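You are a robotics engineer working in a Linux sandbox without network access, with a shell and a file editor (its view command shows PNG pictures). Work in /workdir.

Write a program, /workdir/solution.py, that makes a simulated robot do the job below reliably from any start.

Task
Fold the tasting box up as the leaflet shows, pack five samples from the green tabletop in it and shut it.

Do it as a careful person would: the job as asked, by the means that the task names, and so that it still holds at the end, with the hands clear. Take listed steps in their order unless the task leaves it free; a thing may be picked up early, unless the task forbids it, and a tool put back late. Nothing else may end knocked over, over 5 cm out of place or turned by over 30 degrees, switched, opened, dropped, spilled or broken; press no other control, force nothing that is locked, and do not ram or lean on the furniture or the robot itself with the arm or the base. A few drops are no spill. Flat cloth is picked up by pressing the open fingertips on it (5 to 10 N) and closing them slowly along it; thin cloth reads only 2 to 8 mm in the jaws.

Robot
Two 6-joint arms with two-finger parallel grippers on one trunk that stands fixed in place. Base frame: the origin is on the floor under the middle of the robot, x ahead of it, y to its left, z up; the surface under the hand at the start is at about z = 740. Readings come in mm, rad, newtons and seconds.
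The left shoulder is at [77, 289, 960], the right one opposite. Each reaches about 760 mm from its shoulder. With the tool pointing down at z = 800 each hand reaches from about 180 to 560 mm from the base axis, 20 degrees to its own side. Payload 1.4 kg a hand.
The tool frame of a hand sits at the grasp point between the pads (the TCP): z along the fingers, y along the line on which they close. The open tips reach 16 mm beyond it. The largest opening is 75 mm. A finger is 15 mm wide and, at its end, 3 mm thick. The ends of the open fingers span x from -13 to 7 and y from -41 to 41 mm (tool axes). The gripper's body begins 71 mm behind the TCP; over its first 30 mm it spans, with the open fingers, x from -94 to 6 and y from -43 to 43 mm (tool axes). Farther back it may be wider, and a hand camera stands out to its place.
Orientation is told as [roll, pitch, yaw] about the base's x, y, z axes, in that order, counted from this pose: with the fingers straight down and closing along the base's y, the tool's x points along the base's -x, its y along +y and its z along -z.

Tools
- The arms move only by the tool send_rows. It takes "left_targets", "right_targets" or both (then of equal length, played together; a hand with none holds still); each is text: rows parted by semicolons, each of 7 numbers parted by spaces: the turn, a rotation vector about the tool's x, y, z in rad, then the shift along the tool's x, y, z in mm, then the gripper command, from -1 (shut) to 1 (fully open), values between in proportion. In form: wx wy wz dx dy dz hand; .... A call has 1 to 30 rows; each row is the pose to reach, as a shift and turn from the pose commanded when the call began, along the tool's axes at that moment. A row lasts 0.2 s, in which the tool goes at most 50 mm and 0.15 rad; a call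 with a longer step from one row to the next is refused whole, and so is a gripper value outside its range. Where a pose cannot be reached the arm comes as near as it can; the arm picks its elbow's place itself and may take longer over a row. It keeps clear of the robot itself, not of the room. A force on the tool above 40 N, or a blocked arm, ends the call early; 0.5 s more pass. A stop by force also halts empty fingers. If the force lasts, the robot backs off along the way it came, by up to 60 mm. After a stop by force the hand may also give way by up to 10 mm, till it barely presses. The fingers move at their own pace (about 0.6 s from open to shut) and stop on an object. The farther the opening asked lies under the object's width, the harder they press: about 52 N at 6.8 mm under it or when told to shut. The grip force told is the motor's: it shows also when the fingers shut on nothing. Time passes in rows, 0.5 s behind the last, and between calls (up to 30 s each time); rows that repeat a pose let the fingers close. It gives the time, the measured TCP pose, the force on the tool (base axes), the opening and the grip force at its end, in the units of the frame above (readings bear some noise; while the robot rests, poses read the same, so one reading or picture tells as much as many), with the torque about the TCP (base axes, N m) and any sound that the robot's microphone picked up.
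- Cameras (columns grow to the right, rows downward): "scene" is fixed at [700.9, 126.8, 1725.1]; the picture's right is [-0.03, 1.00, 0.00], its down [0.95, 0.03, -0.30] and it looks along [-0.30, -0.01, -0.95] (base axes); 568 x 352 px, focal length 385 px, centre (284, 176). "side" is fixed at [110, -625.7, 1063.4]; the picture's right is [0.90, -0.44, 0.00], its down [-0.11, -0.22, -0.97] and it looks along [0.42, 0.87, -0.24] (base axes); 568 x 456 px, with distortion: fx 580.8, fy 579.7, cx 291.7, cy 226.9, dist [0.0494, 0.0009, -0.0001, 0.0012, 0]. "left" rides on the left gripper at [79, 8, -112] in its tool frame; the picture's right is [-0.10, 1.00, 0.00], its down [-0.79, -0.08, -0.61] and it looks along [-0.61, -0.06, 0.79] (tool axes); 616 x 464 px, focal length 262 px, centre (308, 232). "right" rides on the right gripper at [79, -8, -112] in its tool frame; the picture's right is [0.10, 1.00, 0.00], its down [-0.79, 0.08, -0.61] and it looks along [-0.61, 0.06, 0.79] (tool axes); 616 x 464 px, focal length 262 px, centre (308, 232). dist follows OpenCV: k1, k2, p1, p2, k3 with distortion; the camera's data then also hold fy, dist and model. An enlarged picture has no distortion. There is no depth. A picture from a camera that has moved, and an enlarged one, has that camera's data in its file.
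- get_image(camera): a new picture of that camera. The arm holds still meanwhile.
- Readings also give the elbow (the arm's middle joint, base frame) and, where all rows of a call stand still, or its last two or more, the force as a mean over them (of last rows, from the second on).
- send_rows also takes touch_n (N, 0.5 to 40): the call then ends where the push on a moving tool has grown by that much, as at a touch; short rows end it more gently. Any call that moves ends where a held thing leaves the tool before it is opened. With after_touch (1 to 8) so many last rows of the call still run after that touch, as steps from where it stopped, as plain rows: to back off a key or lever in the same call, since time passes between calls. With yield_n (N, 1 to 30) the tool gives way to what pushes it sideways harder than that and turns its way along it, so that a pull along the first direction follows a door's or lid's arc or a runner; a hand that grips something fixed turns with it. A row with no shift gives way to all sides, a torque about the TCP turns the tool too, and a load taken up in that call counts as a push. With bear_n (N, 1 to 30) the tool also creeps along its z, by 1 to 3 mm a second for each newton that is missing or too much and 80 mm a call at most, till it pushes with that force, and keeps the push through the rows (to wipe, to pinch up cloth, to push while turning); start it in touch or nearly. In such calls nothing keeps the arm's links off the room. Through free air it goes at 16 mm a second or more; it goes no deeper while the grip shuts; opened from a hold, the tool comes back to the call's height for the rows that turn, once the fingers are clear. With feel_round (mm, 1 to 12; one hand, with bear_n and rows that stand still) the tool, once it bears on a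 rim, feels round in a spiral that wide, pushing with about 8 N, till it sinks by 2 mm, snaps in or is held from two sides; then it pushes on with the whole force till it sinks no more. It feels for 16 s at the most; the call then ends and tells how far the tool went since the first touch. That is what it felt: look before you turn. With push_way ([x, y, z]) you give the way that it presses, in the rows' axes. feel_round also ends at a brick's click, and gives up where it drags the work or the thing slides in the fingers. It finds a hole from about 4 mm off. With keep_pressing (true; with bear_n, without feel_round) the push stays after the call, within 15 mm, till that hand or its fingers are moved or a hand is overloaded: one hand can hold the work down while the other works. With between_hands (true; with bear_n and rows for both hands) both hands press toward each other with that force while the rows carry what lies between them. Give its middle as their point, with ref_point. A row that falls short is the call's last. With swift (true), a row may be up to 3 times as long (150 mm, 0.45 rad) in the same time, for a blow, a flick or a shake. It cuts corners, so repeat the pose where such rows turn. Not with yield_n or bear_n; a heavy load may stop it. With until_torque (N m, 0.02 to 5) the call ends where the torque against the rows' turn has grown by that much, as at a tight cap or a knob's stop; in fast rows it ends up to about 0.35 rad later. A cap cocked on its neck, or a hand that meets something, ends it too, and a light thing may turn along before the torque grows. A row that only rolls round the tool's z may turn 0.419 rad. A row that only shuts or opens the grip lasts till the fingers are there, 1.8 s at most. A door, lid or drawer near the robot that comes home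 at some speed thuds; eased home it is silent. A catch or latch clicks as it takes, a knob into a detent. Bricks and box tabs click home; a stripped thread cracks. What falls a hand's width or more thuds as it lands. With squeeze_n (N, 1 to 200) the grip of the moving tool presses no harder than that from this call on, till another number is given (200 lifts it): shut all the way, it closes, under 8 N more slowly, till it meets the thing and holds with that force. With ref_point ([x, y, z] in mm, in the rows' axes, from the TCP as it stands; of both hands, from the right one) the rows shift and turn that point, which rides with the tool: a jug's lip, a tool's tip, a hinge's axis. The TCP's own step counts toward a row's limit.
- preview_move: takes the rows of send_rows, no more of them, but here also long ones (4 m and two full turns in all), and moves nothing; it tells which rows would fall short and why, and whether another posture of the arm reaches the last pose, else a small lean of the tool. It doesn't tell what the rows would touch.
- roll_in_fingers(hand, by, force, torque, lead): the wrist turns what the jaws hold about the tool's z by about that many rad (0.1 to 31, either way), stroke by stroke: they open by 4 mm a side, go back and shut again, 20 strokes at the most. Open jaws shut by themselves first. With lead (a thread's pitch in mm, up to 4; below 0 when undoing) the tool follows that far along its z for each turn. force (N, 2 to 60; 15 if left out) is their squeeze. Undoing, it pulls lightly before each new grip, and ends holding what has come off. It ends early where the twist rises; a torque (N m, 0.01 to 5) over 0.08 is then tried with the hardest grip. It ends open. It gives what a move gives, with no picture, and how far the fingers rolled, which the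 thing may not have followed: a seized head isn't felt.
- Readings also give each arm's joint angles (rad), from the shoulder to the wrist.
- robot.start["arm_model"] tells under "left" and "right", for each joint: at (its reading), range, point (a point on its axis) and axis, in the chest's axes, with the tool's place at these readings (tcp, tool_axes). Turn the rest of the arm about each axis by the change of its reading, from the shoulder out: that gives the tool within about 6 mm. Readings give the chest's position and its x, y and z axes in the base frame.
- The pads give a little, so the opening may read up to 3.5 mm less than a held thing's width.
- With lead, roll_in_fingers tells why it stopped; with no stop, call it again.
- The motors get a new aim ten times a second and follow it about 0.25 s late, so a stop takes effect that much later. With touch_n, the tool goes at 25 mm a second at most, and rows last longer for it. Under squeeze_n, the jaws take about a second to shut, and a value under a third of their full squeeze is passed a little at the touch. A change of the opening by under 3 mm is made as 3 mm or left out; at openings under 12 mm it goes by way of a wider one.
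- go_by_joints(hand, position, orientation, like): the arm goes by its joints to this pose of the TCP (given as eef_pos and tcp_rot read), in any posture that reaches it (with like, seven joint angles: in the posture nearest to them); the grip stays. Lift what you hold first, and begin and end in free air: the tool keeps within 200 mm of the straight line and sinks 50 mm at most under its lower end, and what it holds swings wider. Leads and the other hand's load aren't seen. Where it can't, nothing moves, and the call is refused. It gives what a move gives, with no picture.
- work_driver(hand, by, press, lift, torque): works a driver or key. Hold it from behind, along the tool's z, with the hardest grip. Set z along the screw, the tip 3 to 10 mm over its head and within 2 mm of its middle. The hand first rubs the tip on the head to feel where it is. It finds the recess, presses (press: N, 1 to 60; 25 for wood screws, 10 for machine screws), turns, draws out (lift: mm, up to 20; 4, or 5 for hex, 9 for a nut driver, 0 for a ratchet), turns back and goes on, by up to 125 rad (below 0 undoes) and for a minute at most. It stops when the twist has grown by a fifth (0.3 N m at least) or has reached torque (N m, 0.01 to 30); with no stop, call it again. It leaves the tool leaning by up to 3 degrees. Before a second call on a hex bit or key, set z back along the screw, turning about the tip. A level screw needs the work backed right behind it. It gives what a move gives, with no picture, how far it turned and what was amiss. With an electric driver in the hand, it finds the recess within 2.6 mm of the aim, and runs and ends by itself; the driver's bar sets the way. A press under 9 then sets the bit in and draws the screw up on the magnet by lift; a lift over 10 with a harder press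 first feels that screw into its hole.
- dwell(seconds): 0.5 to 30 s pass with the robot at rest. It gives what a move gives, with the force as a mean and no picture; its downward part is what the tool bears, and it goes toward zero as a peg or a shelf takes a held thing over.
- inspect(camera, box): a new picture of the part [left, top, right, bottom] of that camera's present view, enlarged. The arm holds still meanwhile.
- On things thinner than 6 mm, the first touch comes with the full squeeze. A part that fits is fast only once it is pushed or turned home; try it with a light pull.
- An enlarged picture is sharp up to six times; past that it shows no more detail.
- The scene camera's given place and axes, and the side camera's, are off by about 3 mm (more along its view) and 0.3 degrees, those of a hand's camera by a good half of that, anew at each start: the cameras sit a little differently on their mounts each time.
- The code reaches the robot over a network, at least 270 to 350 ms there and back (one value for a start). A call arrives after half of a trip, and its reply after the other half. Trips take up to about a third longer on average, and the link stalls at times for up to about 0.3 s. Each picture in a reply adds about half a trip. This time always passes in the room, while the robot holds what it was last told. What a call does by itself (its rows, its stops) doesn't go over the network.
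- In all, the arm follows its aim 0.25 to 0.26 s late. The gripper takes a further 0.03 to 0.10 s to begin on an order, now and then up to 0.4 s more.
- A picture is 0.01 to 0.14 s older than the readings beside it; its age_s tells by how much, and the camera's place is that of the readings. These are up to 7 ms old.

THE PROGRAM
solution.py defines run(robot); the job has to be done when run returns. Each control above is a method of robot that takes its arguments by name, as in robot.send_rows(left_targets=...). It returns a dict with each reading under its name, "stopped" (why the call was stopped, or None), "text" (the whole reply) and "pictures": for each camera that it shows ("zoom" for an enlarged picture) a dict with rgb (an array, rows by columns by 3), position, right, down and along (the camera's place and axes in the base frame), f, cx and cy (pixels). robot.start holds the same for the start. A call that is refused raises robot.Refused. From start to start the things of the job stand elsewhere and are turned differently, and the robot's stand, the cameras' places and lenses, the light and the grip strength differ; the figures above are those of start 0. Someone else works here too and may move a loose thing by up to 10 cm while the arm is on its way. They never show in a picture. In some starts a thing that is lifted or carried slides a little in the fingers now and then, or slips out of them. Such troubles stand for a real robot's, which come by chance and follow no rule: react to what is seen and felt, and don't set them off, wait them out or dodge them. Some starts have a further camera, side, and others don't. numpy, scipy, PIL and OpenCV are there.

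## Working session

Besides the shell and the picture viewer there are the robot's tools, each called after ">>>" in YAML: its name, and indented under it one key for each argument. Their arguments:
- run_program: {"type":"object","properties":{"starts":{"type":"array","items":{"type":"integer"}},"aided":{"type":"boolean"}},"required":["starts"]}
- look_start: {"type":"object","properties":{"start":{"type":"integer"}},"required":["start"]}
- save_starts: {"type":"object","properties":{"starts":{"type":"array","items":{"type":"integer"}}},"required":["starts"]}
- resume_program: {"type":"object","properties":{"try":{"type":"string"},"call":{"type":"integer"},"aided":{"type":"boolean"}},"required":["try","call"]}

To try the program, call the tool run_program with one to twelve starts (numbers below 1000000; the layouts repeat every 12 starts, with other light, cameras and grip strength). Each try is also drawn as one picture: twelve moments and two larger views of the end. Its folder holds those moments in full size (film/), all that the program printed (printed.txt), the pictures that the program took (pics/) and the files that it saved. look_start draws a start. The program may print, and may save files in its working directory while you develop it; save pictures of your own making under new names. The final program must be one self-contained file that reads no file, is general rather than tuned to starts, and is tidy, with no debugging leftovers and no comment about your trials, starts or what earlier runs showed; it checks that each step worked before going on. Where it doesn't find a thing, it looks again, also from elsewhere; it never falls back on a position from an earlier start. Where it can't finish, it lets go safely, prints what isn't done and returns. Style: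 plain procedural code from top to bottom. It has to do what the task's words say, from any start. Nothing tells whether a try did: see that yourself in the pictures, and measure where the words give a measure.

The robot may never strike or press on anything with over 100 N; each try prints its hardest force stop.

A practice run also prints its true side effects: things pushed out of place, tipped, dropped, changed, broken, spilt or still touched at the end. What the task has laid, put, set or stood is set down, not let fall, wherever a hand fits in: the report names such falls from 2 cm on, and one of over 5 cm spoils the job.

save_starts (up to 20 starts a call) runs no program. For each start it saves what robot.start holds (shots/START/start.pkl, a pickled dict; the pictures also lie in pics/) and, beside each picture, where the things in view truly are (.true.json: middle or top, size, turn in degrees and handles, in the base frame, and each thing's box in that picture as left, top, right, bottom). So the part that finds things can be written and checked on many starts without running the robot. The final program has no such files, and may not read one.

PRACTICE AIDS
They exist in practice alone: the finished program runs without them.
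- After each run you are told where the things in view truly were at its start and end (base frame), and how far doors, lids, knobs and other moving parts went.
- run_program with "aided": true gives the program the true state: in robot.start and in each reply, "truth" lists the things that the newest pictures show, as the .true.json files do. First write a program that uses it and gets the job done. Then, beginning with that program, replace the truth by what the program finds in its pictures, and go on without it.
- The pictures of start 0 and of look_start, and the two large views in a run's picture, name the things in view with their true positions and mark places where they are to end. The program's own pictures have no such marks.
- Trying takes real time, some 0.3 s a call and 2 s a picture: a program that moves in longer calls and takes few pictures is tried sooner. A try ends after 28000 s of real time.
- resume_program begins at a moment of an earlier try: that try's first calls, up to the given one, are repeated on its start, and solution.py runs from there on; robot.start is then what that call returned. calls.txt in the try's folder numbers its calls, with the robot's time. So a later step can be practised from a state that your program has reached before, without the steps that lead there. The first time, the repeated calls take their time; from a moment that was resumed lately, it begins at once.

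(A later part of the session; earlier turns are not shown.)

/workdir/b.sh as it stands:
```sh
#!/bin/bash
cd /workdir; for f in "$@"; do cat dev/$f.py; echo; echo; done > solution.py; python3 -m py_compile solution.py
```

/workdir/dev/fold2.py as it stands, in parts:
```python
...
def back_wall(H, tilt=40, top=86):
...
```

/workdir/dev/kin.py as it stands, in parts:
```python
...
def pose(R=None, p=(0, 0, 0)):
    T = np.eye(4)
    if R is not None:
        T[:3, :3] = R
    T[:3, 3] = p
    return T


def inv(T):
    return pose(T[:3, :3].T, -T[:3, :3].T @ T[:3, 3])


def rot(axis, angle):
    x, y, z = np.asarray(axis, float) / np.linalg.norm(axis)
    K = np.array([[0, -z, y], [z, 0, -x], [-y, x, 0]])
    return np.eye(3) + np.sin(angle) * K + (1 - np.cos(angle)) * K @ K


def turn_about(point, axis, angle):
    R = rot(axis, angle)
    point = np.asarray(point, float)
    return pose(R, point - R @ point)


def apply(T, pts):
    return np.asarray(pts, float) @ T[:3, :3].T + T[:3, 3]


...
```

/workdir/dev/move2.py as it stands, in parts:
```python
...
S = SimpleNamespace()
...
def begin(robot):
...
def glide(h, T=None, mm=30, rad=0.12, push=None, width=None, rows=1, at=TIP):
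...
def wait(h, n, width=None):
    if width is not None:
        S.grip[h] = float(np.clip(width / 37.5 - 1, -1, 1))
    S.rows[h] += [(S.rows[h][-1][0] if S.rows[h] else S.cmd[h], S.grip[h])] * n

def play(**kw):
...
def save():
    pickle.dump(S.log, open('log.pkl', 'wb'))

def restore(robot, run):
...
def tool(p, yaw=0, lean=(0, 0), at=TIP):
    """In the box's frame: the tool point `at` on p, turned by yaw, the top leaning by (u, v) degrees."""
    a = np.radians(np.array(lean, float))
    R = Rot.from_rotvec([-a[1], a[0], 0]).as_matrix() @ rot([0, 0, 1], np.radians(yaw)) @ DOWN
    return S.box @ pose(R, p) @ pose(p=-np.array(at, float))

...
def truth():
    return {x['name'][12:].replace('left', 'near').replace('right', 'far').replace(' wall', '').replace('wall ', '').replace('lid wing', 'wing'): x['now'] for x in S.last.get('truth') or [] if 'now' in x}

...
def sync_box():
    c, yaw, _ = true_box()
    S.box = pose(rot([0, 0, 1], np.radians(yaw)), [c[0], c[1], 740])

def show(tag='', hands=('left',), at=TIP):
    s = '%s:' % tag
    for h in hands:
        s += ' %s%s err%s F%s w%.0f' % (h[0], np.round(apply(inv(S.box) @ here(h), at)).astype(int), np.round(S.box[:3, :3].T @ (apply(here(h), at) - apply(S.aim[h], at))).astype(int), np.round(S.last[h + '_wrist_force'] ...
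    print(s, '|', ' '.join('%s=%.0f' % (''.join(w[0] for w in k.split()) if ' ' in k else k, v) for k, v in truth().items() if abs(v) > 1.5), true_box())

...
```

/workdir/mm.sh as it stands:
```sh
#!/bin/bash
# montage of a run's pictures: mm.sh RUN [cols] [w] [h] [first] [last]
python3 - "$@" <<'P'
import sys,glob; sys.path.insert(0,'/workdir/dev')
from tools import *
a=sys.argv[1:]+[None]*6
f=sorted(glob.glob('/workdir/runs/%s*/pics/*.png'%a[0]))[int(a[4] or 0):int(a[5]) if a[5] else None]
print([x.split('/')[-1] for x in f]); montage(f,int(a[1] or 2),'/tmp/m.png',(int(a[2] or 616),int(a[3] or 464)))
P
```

```bash
cd /workdir && cat dev/fold1.py dev/fold2.py dev/exp_c.py
```

```text
L, R = 'left', 'right'
def spot(C, x, z, t=0, psi=0, flip=1, w=0):
    """Tool with its jaws across the crease C (x outward, z up): inner tip on (x, z), leaning inward by t and along the crease by psi."""
    Rm = rot([0, 1, 0], -np.radians(t)) @ rot([1, 0, 0], -np.radians(psi)) @ rot([0, 0, 1], -flip * np.pi / 2) @ DOWN
    return C @ pose(Rm, [x, 0, z]) @ pose(p=-inner(w, flip))

def inner(w, flip):
    return np.array([-3, -flip * w / 2, 16.0])

def crease(u, v, deg):
    return S.box @ pose(rot([0, 0, 1], np.radians(deg)), [u, v, 0])

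def width(h):
    return S.last[h + '_gripper_width']

def rep(h, C, flip, tag):
    w = width(h); T = inv(C) @ here(h); i = apply(T, inner(w, flip))
    print('%s t=%.0f N=%.0f w=%.1f in=%.0f,%.0f,%.0f |' % (tag, -np.degrees(np.arctan2(-T[0, 2], -T[2, 2])), S.last[h + '_grasp_force'], w, *i), ' '.join('%s=%.0f' % (''.join(w[0] for w in k.split()) if ' ' in k else k, v) for k, v in truth().items() if abs(v) > 1.5), true_box())

def bite(h, C, flip, length, leans, press=22, squeeze=14):
    w = min(75, length + 16); x = length + 8 - w
    I = inner(w, flip); O = inner(w, -flip)
    glide(h, spot(C, x, 12, -2, 0, flip, w), 10, width=w); wait(h, 3)
    T = spot(C, x, 3, -2, 0, flip, w); glide(h, T, 3); glide(h, push=wrench(T, ([0, 0, -4], I), ([0, 0, -3], O))); wait(h, 1); play(); rep(h, C, flip, 'down')
    w -= 8
    T = spot(C, x, 0, -2, 0, flip, w); glide(h, T, 3, push=wrench(T, ([0, 0, -18], inner(w, flip)), ([0, 0, -5], inner(w, -flip))), width=0); wait(h, 6); play(squeeze_n=squeeze)
    rep(h, C, flip, 'squeeze')
    for t in leans:
        w = width(h); k = np.radians(max(0, t - 20) * 0.7); P = np.interp(t, [20, 50], [press, 10])
        glide(h, spot(C, min(0, length - 3 - w), 0, t, 0, flip, w), 10, 0.05, push=C[:3, :3] @ [P * np.sin(k), 0, -P * np.cos(k)], at=inner(w, flip)); ok = play(); rep(h, C, flip, 't%d' % t)
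        if not ok or S.last[h + '_grasp_force'] < 2: break
    w = width(h)
    glide(h, spot(C, -3, 0, 12, 0, flip, w), 3, 0.1, push=[0, 0, -6], at=inner(w, flip)); glide(h, spot(C, -3, 6, 8, 0, flip, w), rows=2, at=inner(w, flip))
    glide(h, spot(C, -12, 10, 4, 0, flip, 70), rows=3, width=70); play(); rep(h, C, flip, 'open')

def clamp(h, C, flip, lean, psi):
    glide(h, spot(C, -8, 12, 0, 0, flip, 66), 8, width=66); wait(h, 3)
    glide(h, spot(C, -8, 3, 0, 0, flip, 66), 3); glide(h, push=[0, 0, -5], at=inner(66, flip)); wait(h, 1)
    glide(h, spot(C, -1, 1, 0, 0, flip, 45), 3, push=[0, 0, -12], at=inner(45, flip), width=0); wait(h, 6); play(squeeze_n=20); rep(h, C, flip, 'squeeze')
    glide(h, spot(C, -1, 4, 0, 0, flip, 3), rows=2); wait(h, 2, 20); glide(h, spot(C, -1, 8, 0, psi, flip, 3)); wait(h, 3, 0); play(squeeze_n=200); rep(h, C, flip, 'pinch')
    K = turn_about(apply(C, [0, 0, 1.5]), C[:3, 1], -1.0); T0 = S.aim[h]
    about = lambda t: turn_about(apply(C, [0, 0, 1.5]), C[:3, 1], -np.radians(t)) @ T0
    for t in np.linspace(0, lean, 5)[1:]: glide(h, about(t), rad=0.09, push=[0, 0, -4])
    wait(h, 5); play(); rep(h, C, flip, 'lean')
    for t in np.linspace(lean, -5, 5)[1:]: glide(h, about(t), rad=0.12, push=[0, 0, -2])
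    wait(h, 2); wait(h, 3, 40); glide(h, pose(p=[0, 0, 65]) @ S.aim[h], 20); play(); rep(h, C, flip, 'left')

def hold(u, v, yaw, lean, force=12):
    glide(R, tool([u, v, 70], yaw, lean), 45, width=0); glide(R, tool([u, v, 12], yaw, lean), 20); glide(R, tool([u, v, 3], yaw, lean), 5); glide(R, push=[0, 0, -force], rows=3)

def ear(h, s, e, outward, angle, b0=0, lean=(0, 0)):
    """s: -1 near, 1 far; e: -1 front, 1 back"""
    r, z = (30, 22) if outward else (44, 27)
    yaw = 90 * e * (1 if outward else -1)
    T0 = tool([s * 96.5, e * (73.3 + r), z], yaw, lean, at=(0, 0, 16))
    about = lambda b: turn_about(apply(S.box, [s * 96.5, e * 73.3, 0]), [0, 0, 1], s * e * np.radians(b)) @ T0
    out = pose(p=way([s * (7 + b0 * 0.4), 0, 0]))
    glide(h, out @ pose(p=[0, 0, 55]) @ about(b0), 45, 0.14, width=56); wait(h, 1); glide(h, out @ about(b0), 15); glide(h, about(b0), rows=3, width=0); wait(h, 3); play(squeeze_n=200); show('pinched N=%.0f' % S.last[h + '_grasp_force'])
    for b in np.linspace(b0, angle, 11)[1:]: glide(h, about(b), rad=0.14)
    wait(h, 5); play(); show('turned')
    if s > 0 and e < 0: zoom('side', [60, -60, 40], 300)
    for b in np.linspace(angle, 85, 5)[1:]: glide(h, about(b), rad=0.14)
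    wait(h, 1); wait(h, 3, 30); glide(h, pose(p=[0, 0, 55]) @ S.aim[h], 20); play(); show('left')

def lead(w): return np.array([-3, w / 2, 16.0])
def trail(w): return np.array([-3, -w / 2, 16.0])

def carry(h, s, target, yaw=-90, lift=4):
    T = tool([s * 96.5, 0, 16], yaw)
    glide(h, pose(p=way([s * 6, 0, 60])) @ T, 45, 0.14, width=50); wait(h, 1); glide(h, pose(p=way([s * 6, 0, 0])) @ T, 15); glide(h, T, rows=3, width=0); wait(h, 3); play(squeeze_n=200); show('pinched', (h,))
    B = pose(rot([0, 0, 1], np.radians(target[2])), [target[0], target[1], 740])
    T1 = B @ inv(S.box) @ T
    glide(h, pose(p=[0, 0, lift]) @ T, 4); glide(h, pose(p=[0, 0, lift]) @ T1, 15); glide(h, T1, 4); wait(h, 2); wait(h, 3, 40)
    glide(h, pose(p=[0, 0, 60]) @ T1, 20); play(); sync_box(); show('carried', (h,))

def bite2(h, C, flip, L, rest, leans, press=22, gap=7, dmax=30):
    r = np.radians(rest); xe = L * np.cos(r) + 1.5 * np.sin(r); d = min(dmax, 75 - xe - gap); w = d + xe + gap
    I = lambda w: inner(w, flip)
    glide(h, spot(C, -d, max(14, L * np.sin(r) + 12), -2, 0, flip, w), 15, width=w); glide(h, spot(C, -d, 12, -2, 0, flip, w), 10); wait(h, 2)
    T = spot(C, -d, 3, -2, 0, flip, w); glide(h, T, 3); glide(h, push=wrench(T, ([0, 0, -4], I(w)), ([0, 0, -3], inner(w, -flip)))); wait(h, 1); play(); rep(h, C, flip, 'down')
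    w -= gap
    T = spot(C, -d, 0, -2, 0, flip, w); glide(h, T, 3, push=wrench(T, ([0, 0, -18], I(w)), ([0, 0, -5], inner(w, -flip))), width=0); wait(h, 6); play(squeeze_n=14); rep(h, C, flip, 'squeeze')
    x = apply(inv(C) @ here(h), I(width(h)))[0]
    for t in leans:
        w = width(h) - 2; k = np.radians(max(0, t - 20) * 0.7); P = np.interp(t, [20, 50], [press, 12])
        glide(h, spot(C, x, 0, t, 0, flip, w), 10, 0.05, push=C[:3, :3] @ [P * np.sin(k), 0, -P * np.cos(k)], at=I(w)); ok = play(); rep(h, C, flip, 't%d' % t)
        if not ok or S.last[h + '_grasp_force'] < 2 or width(h) < 30: break
    w = width(h)
    wait(h, 2, min(75, w + 14))
    glide(h, spot(C, x, 3, t, 0, flip, min(75, w + 14)), rows=2, at=I(w)); glide(h, spot(C, x, 8, 0, 0, flip, 75), 8, 0.12, width=75); play(); rep(h, C, flip, 'open')

def squash(h, C, flip, L, rest, w_end=20, t_end=25, press=20, verbose=True, dwell=0):
    r = np.radians(rest); xe = L * np.cos(r) + 1.5 * np.sin(r); d = min(L + 4, 75 - xe)
    I = lambda w: inner(w, flip)
    glide(h, spot(C, -d + 9, L + 14, 0, 0, flip, 75), 20, width=75); wait(h, 1)
    glide(h, spot(C, -d + 9, 14, 0, 0, flip, 75), 10); glide(h, spot(C, -d - 2, 11, 0, 0, flip, 75), 4); wait(h, 1)
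    glide(h, spot(C, -d - 2, 3, 0, 0, flip, 75), 3); glide(h, push=[0, 0, -press], at=I(75), rows=2); wait(h, 1); play(); rep(h, C, flip, 'placed')
    x = apply(inv(C) @ here(h), I(75))[0]
    for k, (t, w) in enumerate(zip([2, 4, 7, 11, 15, 19, 22, t_end, t_end, t_end, t_end], np.linspace(75, w_end, 12)[1:])):
        glide(h, spot(C, x, 1, t, 0, flip, w), 10, 0.1, push=[0, 0, -press], at=I(w), width=w)
        if verbose and k in (3, 7): play(squeeze_n=200); rep(h, C, flip, 't%.0f w%.0f' % (t, w))
    wait(h, 4); play(squeeze_n=200); rep(h, C, flip, 'shut')
    if dwell: S.robot.dwell(seconds=dwell)
    for t, w in zip(np.linspace(t_end, 0, 6)[1:], np.linspace(w_end, 75, 6)[1:]):
        glide(h, spot(C, x, 1, t, 0, flip, w), 15, 0.12, push=[0, 0, -press / 3], at=I(w), width=w)
    glide(h, spot(C, x, 8, 0, 0, flip, 75), rows=2); glide(h, spot(C, x + 6, 66, 0, 0, flip, 75), 20); play(); rep(h, C, flip, 'left')
def frame(name, box=None, **ang):
    return (S.box if box is None else box) @ pose(p=[0, 0, 1.5]) @ panel_poses({k.replace('_', ' '): v for k, v in ang.items()})[name]

def grip(p, along, wedge):
    z = np.array(along, float) / np.linalg.norm(along)
    x = -np.array(wedge, float); x -= z * (x @ z); x /= np.linalg.norm(x)
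    return pose(np.column_stack([x, np.cross(z, x), z]), p)

def tilted(t):
    return S.box @ turn_about([0, -78, 0], [1, 0, 0], np.radians(t))

def both(TL, TR, mm=20, rad=0.1, **kw):
    n = max(steps(S.aim[L], TL, mm, rad), steps(S.aim[R], TR, mm, rad))
    k = max(len(S.rows[L]), len(S.rows[R]))
    for h in (L, R): wait(h, k - len(S.rows[h]))
    glide(L, TL, 99, 1, rows=n, **kw); glide(R, TR, 99, 1, rows=n)

def wing_grip(s, psi=0.2):
    return grip([s * 120, 243, 0], [-s * np.sin(psi), -np.cos(psi), 0], [s, 0, 0])

def at_point(T, F, X):
    return np.r_[F, np.cross(X - T[:3, 3], F)]

def pinch(h, T, w=60, back=50):
    glide(h, pose(p=[0, 0, 30]) @ T @ pose(p=[0, 0, -back]), 40, 0.14, width=w); glide(h, T @ pose(p=[0, 0, -back]), 20); glide(h, T, 12); wait(h, 1); wait(h, 4, 0); play(squeeze_n=200)
    show('pinched N=%.0f' % S.last[h + '_grasp_force'], (h,))

def back_wall(H, tilt=40, top=86):
    G = wing_grip(1)
    for t in np.linspace(0, tilt, 5)[1:]: glide(R, tilted(t) @ H, 10, 0.06)
    wait(R, 1); play(); show('tilted', (R,))
    pinch(L, frame('back', tilted(tilt - 4)) @ G)
    for t, b in ((30, 12), (20, 26), (10, 40), (0, 54), (0, 68), (0, 78), (0, top)):
        F = frame('back', tilted(t), back=b); X = apply(F, [0, 127.7, 0]); f = F[:3, 2] * np.interp(b, [0, 15, 90], [0, 1.6, 4.6])
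        TL, TR = F @ G, tilted(t) @ H
        glide(L, TL, 99, 1, push=at_point(TL, f, X), rows=4); glide(R, TR, 99, 1, push=at_point(TR, -f, X) + (at_point(TR, np.array([0, 0, -6]), TR[:3, 3]) if t == 0 else 0), rows=4)
        wait(L, 1); play(); show('b%d' % b, (L, R))
    zoom('side', [0, 60, 110], 420); S.robot.dwell(seconds=3)
    for t, b in ((0, 72), (0, 58), (17, 42)): both(frame('back', tilted(t), back=b) @ G, tilted(t) @ H, 12)
    wait(L, 1); play(); show('relaxed', (L, R))

def wing(s, tilt, back, top=152, dwell=8):
    name = ('near' if s < 0 else 'far') + ' wing'
    at = lambda a: frame(name, tilted(tilt), back=back, **{name: a}) @ wing_grip(s)
    for a in np.linspace(0, top, 13)[1:]: glide(L, at(a), rad=0.12)
    wait(L, 3); play(); show('rolled', (L, R)); zoom('side', [0, 90, 110], 420)
    S.robot.dwell(seconds=dwell)
    for a in np.linspace(top, 88, 6)[1:]: glide(L, at(a), rad=0.14)
    wait(L, 1); wait(L, 3, 30); glide(L, S.aim[L] @ pose(p=[0, 0, -50]), 20); glide(L, pose(p=[0, 0, 30]) @ S.aim[L], 25); wait(L, 2); play(); show('left')
def run(robot):
    begin(robot); restore(robot, '038'); sync_box()
    try:
        glide(L, tool([120, 120, 200], -45, (0, 25)), 30); play()
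        H = inv(S.box) @ tool([-45, -73, 14], 0, (-33, 0))
        glide(R, pose(p=[0, 0, 60]) @ S.box @ H, 30, width=34); glide(R, S.box @ H, 10); wait(R, 1); wait(R, 4, 0); play(squeeze_n=200); show('held', (R,))
        S.box = pose(rot([0, 0, 1], np.radians(55)), [425, 120, 740])
        glide(R, S.box @ H, 10, 0.05); wait(R, 2); play(); show('moved', (R,))
        back_wall(H)
        wing(1, 17, 42)
        print(truth())
    finally:
        save()
```

```bash
cd /workdir && cat runs/039_start0/printed.txt | tail -30; ./mm.sh 039 2 616 464; ls runs/039_start0 runs/039_start0/film; cat dev/dry.py dev/shape.py dev/tools.py
```

```text
restored at 400.9 400.9
held: r[-48 -73  12] err[-3  0 -2] F[ 1 -1  4] w8 | nfe=90 front=90 inner=98 top=83 ns=89 ffe=90 nbe=79 fs=89 ([425.0, 117.0, 742.0], 44.0, 0)
moved: r[-45 -72  14] err[0 1 0] F[-9 -6  2] w8 | nfe=90 front=90 inner=98 top=83 ns=89 ffe=90 nbe=79 fs=89 back=-2 ([428.0, 122.0, 744.0], 55.0, 1)
tilted: r[-45 -88  12] err[ 0 -4 -2] F[-12  -3   3] w8 | nfe=90 front=90 inner=98 top=82 ns=89 ffe=90 fbe=74 ([448.0, 108.0, 789.0], 54.0, 38)
pinched N=52: l[117 171 181] err[-3  4  0] F[-1  0  3] w2 | nfe=90 fw=-2 front=90 inner=98 top=82 ns=89 lid=6 ffe=90 ([447.0, 108.0, 789.0], 54.0, 39)
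b12: l[117 169 181] err[-3  3  2] F[-2  1 -4] w2 r[-48 -84  13] err[-3 -3 -2] F[10  3 -2] w8 | nfe=90 fw=-2 front=90 inner=98 top=83 ns=89 lid=4 ffe=90 ([442.0, 110.0, 781.0], 54.0, 31)
b26: l[117 174 165] err[-2  3  3] F[-4  1  1] w2 r[-49 -82  13] err[-4 -4 -2] F[ 9  1 -2] w8 | nfe=90 fw=-3 front=90 inner=98 top=83 ns=89 lid=10 ffe=90 ([438.0, 113.0, 770.0], 53.0, 22)
b40: l[116 177 143] err[-4  6 -1] F[-3  4  2] w2 r[-49 -80  13] err[-4 -5 -2] F[9 1 0] w8 | nfe=90 fw=-4 front=90 inner=98 top=83 ns=89 lid=24 ffe=90 ([435.0, 114.0, 759.0], 53.0, 12)
b54: l[117 173 119] err[-3  8 -4] F[-6  1 -1] w2 r[-50 -78  12] err[-5 -5 -2] F[8 0 6] w9 | nfe=90 fw=-4 front=90 inner=97 top=83 ns=89 lid=37 ffe=90 ([434.0, 115.0, 747.0], 53.0, 3)
b68: l[122 141 135] err[ 2  9 -5] F[-11   2  -6] w2 r[-50 -79  12] err[-5 -6 -2] F[7 0 3] w9 | nfe=90 fw=-5 front=90 inner=97 top=83 ns=89 lid=50 ffe=90 ([438.0, 116.0, 747.0], 52.0, 3)
b78: l[123 118 142] err[ 4 10 -7] F[-12   2  -5] w2 r[-50 -79  12] err[-5 -6 -2] F[ 8 -2  3] w9 | nfe=90 fw=-6 front=90 inner=97 top=83 ns=89 lid=59 ffe=90 ([439.0, 115.0, 747.0], 51.0, 3)
b86: l[126  97 144] err[ 6 10 -7] F[-16   4  -4] w2 r[-50 -79  12] err[-5 -6 -2] F[ 7 -3  3] w9 | nfe=90 fw=-7 front=90 inner=98 top=83 ns=89 lid=64 ffe=90 ([441.0, 115.0, 746.0], 50.0, 3)
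relaxed: l[119 155 172] err[-1  9 -4] F[-2  0 -4] w2 r[-44 -83  16] err[ 1 -6  1] F[-9 -5  2] w8 | nfe=90 fw=-2 front=90 inner=99 top=82 ns=89 lid=28 ffe=90 ([440.0, 117.0, 766.0], 54.0, 16)
rolled: l[ 72 149 184] err[ 4 13  2] F[6 0 1] w2 r[-46 -83  17] err[-1 -6  2] F[-7 -6  2] w8 | nfe=90 fw=146 front=90 inner=99 top=82 ns=89 lf=-13 lid=27 ffe=90 ([437.0, 114.0, 769.0], 55.0, 17)
left: l[ 92 142 266] err[-2  2  0] F[-6 -1 -5] w30 | nfe=90 front=90 inner=99 top=82 ns=89 ffe=90 fw=87 nbe=80 ([440.0, 115.0, 767.0], 53.0, 17)
{'near front ear': 89.6, 'front': 89.6, 'inner': 98.8, 'top': 81.7, 'near side': 88.9, 'lid flap': -1.4, 'far front ear': 89.6, 'far wing': 86.8, 'near back ear': 79.7}
['220_zoom.png', '225_zoom.png']
runs/039_start0:
calls.txt
film
film.png
log.pkl
pics
printed.txt
solution.py

runs/039_start0/film:
00_352s.png
01_372s.png
02_372s.png
03_392s.png
04_392s.png
05_413s.png
06_413s.png
07_437s.png
08_437s.png
09_461s.png
10_461s.png
11_461s.png
# dry run of solution.py against a perfect arm, to catch errors and reach problems
import sys,pickle,json,numpy as np
sys.path.insert(0,'/workdir');sys.path.insert(0,'/workdir/dev')
import os;os.chdir('/tmp')
from kin import *
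import solution,shape
class Fake:
    class Refused(Exception): pass
    def __init__(s,n):
        s.start=pickle.load(open(f'/workdir/shots/{n}/start.pkl','rb'));s.T={h:read_pose(s.start,h) for h in SIGN};s.t=0;s.n=0;s.w={h:75 for h in SIGN}
        s.start['truth']=[dict(name='tasting box',centre=[*map(float,sys.argv[2:4])]+[741] if len(sys.argv)>2 else [370,120,741],yaw=float(sys.argv[4]) if len(sys.argv)>4 else 0,tilt=0)]
        if os.environ.get('RHO'): s.start['truth']+=[dict(name='tasting box '+n,now=float(os.environ['RHO'])) for n in ('left side','right side')]
        if os.environ.get('T0'):
            import glob
            run,t=os.environ['T0'].split(':'); s.t=s.start['t']=float(t)
            e=[e for e in pickle.load(open(glob.glob('/workdir/runs/%s*/log.pkl'%run)[0],'rb')) if e['r']['t']<=s.t+.11][-1]
            s.T=dict(e['cmd']); s.start.update({k:v for k,v in e['r'].items() if k!='truth' or len(sys.argv)<3})
    def reply(s):
        r=dict(s.start);r['t']=s.t;s.n+=1
        for h in SIGN:
            r[h+'_gripper_width']=s.w[h] if s.w[h]>1 else float(os.environ.get('W0',3))
            r[h+'_eef_pos']=s.T[h][:3,3].tolist();r[h+'_tcp_rot']=Rot.from_matrix(s.T[h][:3,:3]@DOWN).as_euler('xyz').tolist()
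        r['pictures']=dict(r['pictures'],zoom=r['pictures']['scene'])
        return r
    def send_rows(s,**k):
        worst=[999,999]
        R={h:[np.array(x.split(),float) for x in k[h+'_targets'].split(';')] for h in SIGN if h+'_targets' in k}

        for i in range(len(list(R.values())[0])):
            T={h:s.T[h]@pose(Rot.from_rotvec(R[h][i][:3]).as_matrix(),R[h][i][3:6]) if h in R else s.T[h] for h in SIGN}
            for h in R: s.w[h]=(R[h][i][6]+1)*37.5
            d,zb,zf=shape.clearance(T,s.w); worst=[min(worst[0],d),min(worst[1],*zb.values())]
        if worst[0]<25 or worst[1]<10: print('!!! call',s.n,'hands %.0f body height %.0f'%tuple(worst))
        for h in SIGN:
            if h+'_targets' in k:
                rows=[np.array(x.split(),float) for x in k[h+'_targets'].split(';')];prev=np.eye(4)
                for x in rows:
                    D=pose(Rot.from_rotvec(x[:3]).as_matrix(),x[3:6]);E=inv(prev)@D;prev=D
                    assert np.linalg.norm(E[:3,3])<=50 and Rot.from_matrix(E[:3,:3]).magnitude()<=.15,'step'
                s.T[h]=s.T[h]@D
        s.t+=.2*len(rows)+.85
        return s.reply()
    def go_by_joints(s,hand,position,orientation,**k):
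        s.T[hand]=pose(Rot.from_euler('xyz',orientation).as_matrix()@DOWN,position);return s.reply()
    def __getattr__(s,n): return lambda **k:s.reply()
f=Fake(int(sys.argv[1]));solution.run(f);print('time',f.t,'calls',f.n)
# point clouds of the hand and arm for offline clearance checks
import numpy as np
from scipy.spatial import cKDTree
from kin import *
def hexa(c8, n=5):
    g=np.linspace(0,1,n); P=[]
    for a in g:
        for b in g:
            for c in g:
                if min(a,b,c)==0 or max(a,b,c)==1:
                    w=np.array([(a if i&4 else 1-a)*(b if i&2 else 1-b)*(c if i&1 else 1-c) for i in range(8)]); P.append(w@c8)
    return np.array(P)
def boxpts(lo,hi,n=5): return hexa(np.array([[(hi if i&4 else lo)[0],(hi if i&2 else lo)[1],(hi if i&1 else lo)[2]] for i in range(8)],float),n)
def tube(a,b,r,n=6):
    a,b=np.array(a,float),np.array(b,float);d=(b-a)/np.linalg.norm(b-a);e=np.cross(d,[.3,.5,.8]);e/=np.linalg.norm(e);f=np.cross(d,e)
    return np.array([a+(b-a)*s+r*(np.cos(t)*e+np.sin(t)*f) for s in np.linspace(0,1,n) for t in np.arange(10)*np.pi/5]+[a,b])
FING=hexa(np.array([[x,y,z] for (xs,ys,z) in (((-13,7),(0,3),16),((-94,6),(0,23),-49)) for x in xs for y in ys],float),7)
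CARR=boxpts((-94,0,-65),(6,25,-49),5)
BODY=np.vstack([boxpts((-94,-43,-78),(6,43,-62),7),boxpts((-94,-20,-101),(-70,20,-78),3),tube((-44,0,-78),(-44,0,-175),30),tube((-14,0,-112),(70,0,-112),7,4),boxpts((64,-22,-128),(94,22,-96),3)])
def hand_pts(w):
    f=np.vstack([FING,CARR])+[0,w/2,0]
    return np.vstack([f,f*[1,-1,1]]),BODY
def arm_pts(h,T,w):
    q,m=ik(h,T);_,P,A,L=fk(h,q,True);f,b=hand_pts(w);y=300*SIGN[h];z=960+324
    rest=[apply(T,b),apply(L[3],tube((399,y,z+35),(399,y,z+97),33,3)),apply(L[3],tube((325,y,z+10),(399,y,z+45),25,3)),apply(L[3],tube((325,y-35,z),(325,y+35,z),35,3)),apply(L[2],tube((120,y,z),(300,y,z),32,8)),tube(P[1],P[2],40,8)]
    return apply(T,f),np.vstack(rest)
def clearance(T,w):
    A={h:arm_pts(h,T[h],w[h]) for h in SIGN}
    d=cKDTree(np.vstack(A['left'])).query(np.vstack(A['right']))[0].min()
    return d,{h:A[h][1][:,2].min()-740 for h in SIGN},{h:A[h][0][:,2].min()-740 for h in SIGN}
import json, numpy as np, cv2
from PIL import Image
def loadpic(path):
    p=json.load(open(path.replace('.png','.json')))
    for k in ('position','right','down','along'): p[k]=np.array(p[k],float)
    p['rgb']=np.array(Image.open(path).convert('RGB'))
    return p
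def proj(p,X):
    d=np.asarray(X,float)-p['position']
    z=d@p['along']
    return np.stack([p['cx']+p['f']*(d@p['right'])/z,p['cy']+p['f']*(d@p['down'])/z],-1)
def montage(ims,cols,path,size=None):
    ims=[Image.fromarray(i) if isinstance(i,np.ndarray) else (Image.open(i) if isinstance(i,str) else i) for i in ims]
    if size: ims=[i.resize(size,Image.LANCZOS) for i in ims]
    W=max(i.size[0] for i in ims);H=max(i.size[1] for i in ims)
    M=Image.new('RGB',(W*cols,H*((len(ims)+cols-1)//cols)))
    for k,i in enumerate(ims): M.paste(i,((k%cols)*W,(k//cols)*H))
    M.save(path)
```

View /tmp/m.png

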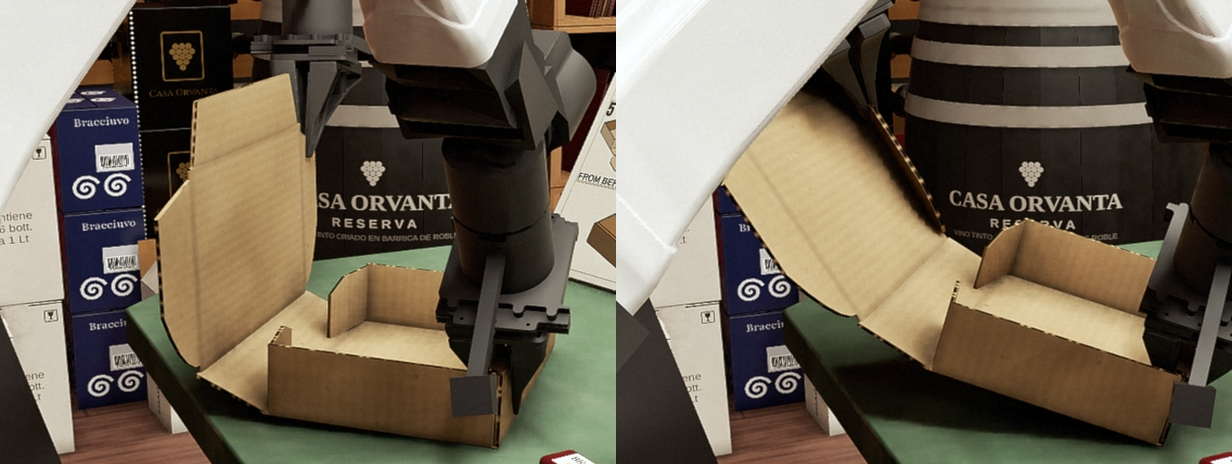

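```bash
cd /workdir; for r in 016 017 019 028 029 030 031 032 035; do echo "== $r"; sed -n '/^def run/,$p' runs/${r}_start0/solution.py; done
```

```text
== 016
def run(robot):
    begin(robot); restore(robot, '015'); sync_box()
    try:
        glide(L, pose(p=[0, 0, 70]) @ S.aim[L], 20)
        glide(L, spot(crease(-96.5, 10, 180), -8, 70, 0, 0, -1, 67), 40, width=67)
        bite(L, crease(-96.5, 10, 180), -1, 51, (12, 20, 26)); sync_box()
        bite(L, crease(-96.5, 10, 180), -1, 51, (15, 30, 42)); sync_box()
        clamp(L, crease(-96.5, 10, 180), -1, 50, -24); sync_box()
    finally:
        save()


== 017
def run(robot):
    begin(robot); restore(robot, '016'); sync_box()
    try:
        hold(78, -168, 20, (3, -32))
        ear(L, -1, -1, True, 148); sync_box()
        ear(L, -1, 1, True, 148); sync_box()
        glide(R, rows=2); glide(R, pose(p=[0, 0, 60]) @ S.aim[R]); hold(-75, -168, -45, (-25, -25))
        ear(L, 1, 1, False, 140); sync_box()
        glide(L, tool([70, -20, 85], 0), 45, .14); ear(L, 1, -1, False, 140, 18); sync_box()
        glide(R, rows=2); glide(R, pose(p=[0, 0, 60]) @ S.aim[R]); play(); zoom('side', [0, 0, 20], 400)
    finally:
        save()


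== 019
def run(robot):
    begin(robot); restore(robot, '017'); sync_box()
    try:
        glide(R, pose(p=[0, -80, 60]) @ S.aim[R]); play(); carry(L, -1, (400, 200, 0))
        glide(R, tool([0, -200, 70], 0, (0, -30), trail(45)), 40, width=45)
        glide(L, tool([0, 35, 90], 0, (0, 15)), 40, width=0); play()
        glide(L, tool([0, 35, 12], 0, (0, 15)), 20); glide(L, tool([0, 35, 3], 0, (0, 15)), 5); glide(L, push=[0, 0, -18], rows=3)
        J = lambda v, z, lv=-30, w=45: tool([0, v, z], 0, (0, lv), trail(w))
        glide(R, J(-192, 10), 15); wait(R, 3); glide(R, J(-192, 1.5), 3); glide(R, push=[0, 0, -2], at=trail(45)); wait(R, 1); play(); show('down', (R,), trail(45))
        glide(R, J(-182, 1.5), 3, push=way([0, 6, -1]), at=trail(45)); wait(R, 3); play(); show('push', (R,), trail(45))
        for f, r, F in ((6, 104, 6), (14, 101, 5), (25, 96, 2), (45, 90, 0), (70, 85, 0), (90, 85, 0)):
            a = np.radians(f); n = np.array([0, np.sin(a), np.cos(a)]); d = np.array([0, -np.cos(a), np.sin(a)])
            p = np.array([0, -76.5, 1.5]) + r * d - 1.5 * n
            glide(R, J(p[1], p[2]), 6, push=way(2.5 * n - F * d), at=trail(45)); wait(R, 1); play(); show('f%d' % f, (R,), trail(45))
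        zoom('side', [0, -60, 50], 400)
        glide(R, J(-125, 75), 12); glide(R, J(-175, 110), 15); wait(R, 2); play(); show('off', (R,), trail(45))
        zoom('side', [0, -60, 50], 400)
    finally:
        save()


== 028
def run(robot):
    begin(robot); restore(robot, '016'); sync_box()
    try:
        for k in range(5):
            rest = truth()['near side']; C = crease(-96.5, 0, 180)
            if rest > 85: break
            if rest < 35: bite2(L, C, -1, 51, rest, (14, 27, 38))
            else: squash(L, C, -1, 51, rest)
            sync_box()
        zoom('side', [0, -60, 40], 300)
    finally:
        save()


== 029
def run(robot):
    begin(robot); restore(robot, '028'); sync_box()
    try:
        for k in (10, 30):
            squash(L, crease(-96.5, 0, 180), -1, 51, truth()['near side'], w_end=30, verbose=False, dwell=k); sync_box()
        robot.dwell(seconds=20); wait(L, 1); play(); show()
    finally:
        save()


== 030
def run(robot):
    begin(robot); restore(robot, '021'); sync_box()
    try:
        T = inv(S.box) @ tool([-96.5, 42, 14], -90, (0, 18))
        glide(L, pose(p=way([-6, 0, 60])) @ S.box @ T, 45, 0.14, width=50); wait(L, 1); glide(L, pose(p=way([-6, 0, 0])) @ S.box @ T, 15); glide(L, S.box @ T, rows=3, width=0); wait(L, 3); play(squeeze_n=200); show('pinched', (L,))
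        glide(L, pose(p=[0, 0, 8]) @ S.box @ T, 12)
        S.box = pose(p=[405, 150, 740])
        glide(L, pose(p=[0, 0, 8]) @ S.box @ T, 12); glide(L, pose(p=[24, 0, 100]) @ S.box @ T, 15); wait(L, 2)
        w = 75
        J = lambda v, z, u=35: tool([u, v, z], 0, (0, -45), trail(w))
        glide(R, J(-270, 70, 5), 30, width=w); glide(R, J(-255, 34, 5), 20); play(); show('lifted', (L, R))
        glide(R, J(-165, 32, 5), 12); wait(R, 1); play()
        glide(L, S.box @ T, rows=12); glide(R, J(-150, 32), rows=12); glide(L, push=[0, 0, -15], rows=2); play(); show('lowered', (L, R))
        for f in (45, 60, 75, 90):
            a = np.radians(f); n = np.array([0, np.sin(a), np.cos(a)]); d = np.array([0, -np.cos(a), np.sin(a)])
            p = np.array([0, -76.5, 1.5]) + 72 * d - 1.5 * n
            glide(R, J(p[1], p[2]), 8, push=way(3 * n), at=trail(w))
        wait(R, 2); play(); show('f%d' % f, (R,), trail(w))
        glide(R, J(-120, 62), 12); glide(R, J(-185, 55), 15); glide(R, J(-225, 75), 15); wait(R, 2); play(); sync_box(); show('off', (L,))
        U = 35
        glide(R, tool([U, -185, 62], 0, (-13, -32), lead(56)), 20, width=56); play(); show('ready', (L, R))
        for v, z, ln, w, F in ((-158, 56, -32, 56, (0, 0)), (-135, 68, -30, 56, (1, 1)), (-108, 80, -28, 56, (1.5, 0.5)), (-82, 86, -25, 56, (3, 0)), (-62, 84, -22, 56, (3, -2)), (-47, 74, -16, 56, (2, -5)),
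                            (-42, 60, -8, 56, (0, -7)), (-42, 45, 0, 44, (-1, -7)), (-45, 30, 0, 35, (0, -7)), (-51, 18, 0, 28, (0, -5)), (-58, 12, 0, 21, (0, -3))):
            glide(R, tool([U, v, z], 0, (-13, ln), lead(w)), 7, push=way([0, *F]), width=w, at=lead(w))
            if v > -100: wait(R, 1); play(); show('%d,%d' % (v, z), (R,), lead(w))
            if z in (60, 18): zoom('side', [0, -60, 40], 300)
        glide(R, tool([U, -73, 12], 0, (-13, 0)), 3, width=0); wait(R, 4); play(); show('shut N=%.0f' % S.last['right_grasp_force'], (R,))
        wait(R, 3, 30); glide(R, tool([U - 15, -73, 75], 0, (-13, 0)), 15); glide(R, tool([U, -150, 120], 0, (-13, -10)), 30); play(); show('off', (R,))
        zoom('side', [0, -60, 40], 300)
    finally:
        save()


== 031
def run(robot):
    begin(robot); restore(robot, '030'); sync_box()
    try:
        U = 35
        for v, z, ln, w, F in ((-42, 52, -5, 50, (-1, -7)), (-42, 45, -2, 44, (-1, -7)), (-45, 30, 0, 35, (0, -7)), (-51, 18, 0, 28, (0, -5)), (-58, 12, 0, 21, (0, -3))):
            glide(R, tool([U, v, z], 0, (-21, ln), lead(w)), 7, push=way([0, *F]), width=w, at=lead(w))
            wait(R, 1); play(); show('%d,%d' % (v, z), (R,), lead(w))
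            if z in (45, 18): zoom('side', [0, -60, 40], 300)
        glide(R, tool([U, -73, 12], 0, (-21, 0)), 3, width=0); wait(R, 4); play(); show('shut N=%.0f' % S.last['right_grasp_force'], (R,))
        wait(R, 3, 30); glide(R, tool([U - 15, -73, 75], 0, (-21, 0)), 15); glide(R, tool([U, -150, 120], 0, (-21, -10)), 30); play(); show('off', (R,))
        zoom('side', [0, -60, 40], 300)
    finally:
        save()


== 032
def run(robot):
    begin(robot); restore(robot, '031'); sync_box()
    try:
        U = 35
        wait(R, 2, 22)
        for z in (28, 20, 12):
            glide(R, tool([U, -56, z], 0, (-21, 0), lead(24)), 5, push=way([0, 0, -5]), width=24, at=lead(24))
            wait(R, 2); play(); show('%d' % z, (R,), lead(24))
        glide(R, tool([U, -73, 12], 0, (-21, 0)), 3, width=0); wait(R, 4); play(); show('shut N=%.0f' % S.last['right_grasp_force'], (R,))
        print(S.last['text'][:900])
        zoom('side', [0, -60, 40], 300)
        wait(R, 3, 30); glide(R, tool([U - 15, -73, 75], 0, (-21, 0)), 15); glide(R, tool([U, -150, 120], 0, (-21, -10)), 30); play(); show('off', (R,))
        wait(L, 3, 30); glide(L, pose(p=[0, 0, 70]) @ S.aim[L], 20); play(); show('free')
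        zoom('scene', [0, 0, 40], 400)
    finally:
        save()


== 035
def run(robot):
    begin(robot); restore(robot, '033'); sync_box()
    try:
        U = 0
        T = lambda z: tool([U, -73, z], 0, (-15, 0))
        glide(R, tool([U, -90, 100], 0, (-15, 0)), 30, 0.14, width=34); glide(R, T(70), 15); glide(R, T(24), 10); wait(R, 2); play(); show('straddle', (R,))
        wait(R, 7, 0); play(squeeze_n=15); show('squeeze N=%.0f' % S.last['right_grasp_force'], (R,))
        for z, F in ((20, 8), (16, 16), (12, 22), (8, 26)):
            glide(R, T(z), 2, push=[0, 0, -F]); wait(R, 2); play(); show('z%d' % z, (R,))
            print([l for l in S.last['text'].split('\n') if 'sound' in l or 'click' in l or 'heard' in l])
        glide(R, T(10), rows=2); wait(R, 3, 30); glide(R, T(75), 15); play(); show('off', (R,))
    finally:
        save()
```

```bash
cd /workdir && cat > dev/exp_c.py <<'E'
def ear2(h, s, e, outward, angle, b0, dwell=10):
    r, z = (30, 22) if outward else (44, 27)
    yaw = 90 * e * (1 if outward else -1)
    T0 = tool([s * 96.5, e * (73.3 + r), z], yaw, (0, 0), at=(0, 0, 16))
    about = lambda b: turn_about(apply(S.box, [s * 96.5, e * 73.3, 0]), [0, 0, 1], s * e * np.radians(b)) @ T0
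    glide(h, pose(p=[0, 0, 55]) @ about(b0), 45, 0.14, width=40); wait(h, 1); glide(h, about(b0), 15); wait(h, 4, 0); play(squeeze_n=200); show('pinched N=%.0f' % S.last[h + '_grasp_force'])
    for b in np.linspace(b0, angle, 7)[1:]: glide(h, about(b), rad=0.14)
    wait(h, 3); play(); show('turned'); S.robot.dwell(seconds=dwell)
    for b in np.linspace(angle, 90, 5)[1:]: glide(h, about(b), rad=0.14)
    wait(h, 1); wait(h, 3, 30); glide(h, pose(p=[0, 0, 55]) @ S.aim[h], 20); play(); show('left')

def run(robot):
    begin(robot); restore(robot, '035'); sync_box()
    try:
        H = inv(S.box) @ tool([-45, -73, 14], 0, (-33, 0))
        glide(R, pose(p=[0, 0, 60]) @ S.box @ H, 30, width=34); glide(R, S.box @ H, 10); wait(R, 1); wait(R, 4, 0); play(squeeze_n=200); show('held', (R,))
        ear2(L, -1, 1, True, 160, 80)
        ear2(L, 1, 1, False, 158, 75)
        glide(L, tool([120, 170, 200], 0, (0, 25)), 30); play()
        S.box = pose(rot([0, 0, 1], np.radians(55)), [425, 120, 740])
        glide(R, S.box @ H, 10, 0.05); wait(R, 2); play(); show('moved', (R,))
        back_wall(H)
        print(truth())
    finally:
        save()
E
./b.sh kin boxmodel move2 fold1 fold2 exp_c; tail -3 runs/035_start0/calls.txt | cut -c1-100; T0=035:$(tail -1 runs/035_start0/calls.txt | awk '{print $2}') python3 dev/dry.py 0 2>&1| grep -v '|' | tail
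```

```text
133 350.8 s send_rows
134 352.4 s send_rows
135 355.9 s send_rows
    f=Fake(int(sys.argv[1]));solution.run(f);print('time',f.t,'calls',f.n)
                             ~~~~~~~~~~~~^^^
  File "/workdir/solution.py", line 511, in run
    glide(L, tool([120, 170, 200], 0, (0, 25)), 30); play()
    ~~~~~^^^^^^^^^^^^^^^^^^^^^^^^^^^^^^^^^^^^^^^^^^
  File "/workdir/solution.py", line 212, in glide
    assert m > 0, (h, q, m)
           ^^^^^
AssertionError: ('left', array([-0.15270529,  1.00788338,  0.54474474,  1.64137872,  1.22402242,
       -0.14832371]), np.float64(-0.1053787200838423))
```

```bash
cd /workdir && sed -i 's/glide(L, tool(\[120, 170, 200\], 0, (0, 25)), 30)/glide(L, tool([40, 140, 190], 0, (-17, 17)), 30)/' dev/exp_c.py && ./b.sh kin boxmodel move2 fold1 fold2 exp_c;  T0=035:355.9 python3 dev/dry.py 0 2>&1| grep -v '|' | tail
```

```text
restored at 355.9 355.9
!!! call 0 hands 20 body height 47
!!! call 1 hands 4 body height 47
!!! call 2 hands 0 body height 47
!!! call 4 hands 1 body height 47
!!! call 6 hands 22 body height 47
!!! call 8 hands 22 body height 47
{'top': 83.0, 'inner': 96.1, 'front': 89.5, 'near front ear': 89.6, 'near side': 88.8, 'far side': 88.8, 'near back ear': 78.7, 'far back ear': 73.9, 'near wing': 0.1}
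time 416.85000000000014 calls 23
```

```bash
cd /workdir && python3 - <<'E'
s=open('dev/exp_c.py').read()
i=s.index('def run')
s=s[:i]+'''def hold_top(u, yaw, lean):
    glide(R, tool([u, -73, 75], yaw, lean), 45, width=0); glide(R, tool([u, -73, 54], yaw, lean), 8); glide(R, push=[0, 0, -12], rows=3)

def run(robot):
    begin(robot); restore(robot, '035'); sync_box()
    try:
        hold_top(60, 0, (-10, -40)); play()
        ear2(L, -1, 1, True, 160, 80); sync_box()
        glide(R, rows=2); glide(R, pose(p=[0, 0, 25]) @ S.aim[R]); hold_top(-60, 0, (-15, -40)); play()
        ear2(L, 1, 1, False, 158, 75); sync_box()
        glide(L, tool([40, 160, 190], 0, (-17, 22)), 30); play()
        glide(R, rows=2); glide(R, pose(p=[0, 0, 25]) @ S.aim[R])
        H = inv(S.box) @ tool([-45, -73, 14], 0, (-33, 0))
        glide(R, pose(p=[0, 0, 60]) @ S.box @ H, 30, width=34); glide(R, S.box @ H, 10); wait(R, 1); wait(R, 4, 0); play(squeeze_n=200); show('held', (R,))
        S.box = pose(rot([0, 0, 1], np.radians(55)), [425, 120, 740])
        glide(R, S.box @ H, 10, 0.05); wait(R, 2); play(); show('moved', (R,))
        back_wall(H)
        print(truth())
    finally:
        save()
'''
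open('dev/exp_c.py','w').write(s)
E
./b.sh kin boxmodel move2 fold1 fold2 exp_c;  T0=035:355.9 python3 dev/dry.py 0 2>&1| grep -v '|' | tail
```

```text
restored at 355.9 355.9
{'top': 83.0, 'inner': 96.1, 'front': 89.5, 'near front ear': 89.6, 'near side': 88.8, 'far side': 88.8, 'near back ear': 78.7, 'far back ear': 73.9, 'near wing': 0.1}
time 425.35000000000014 calls 25
```

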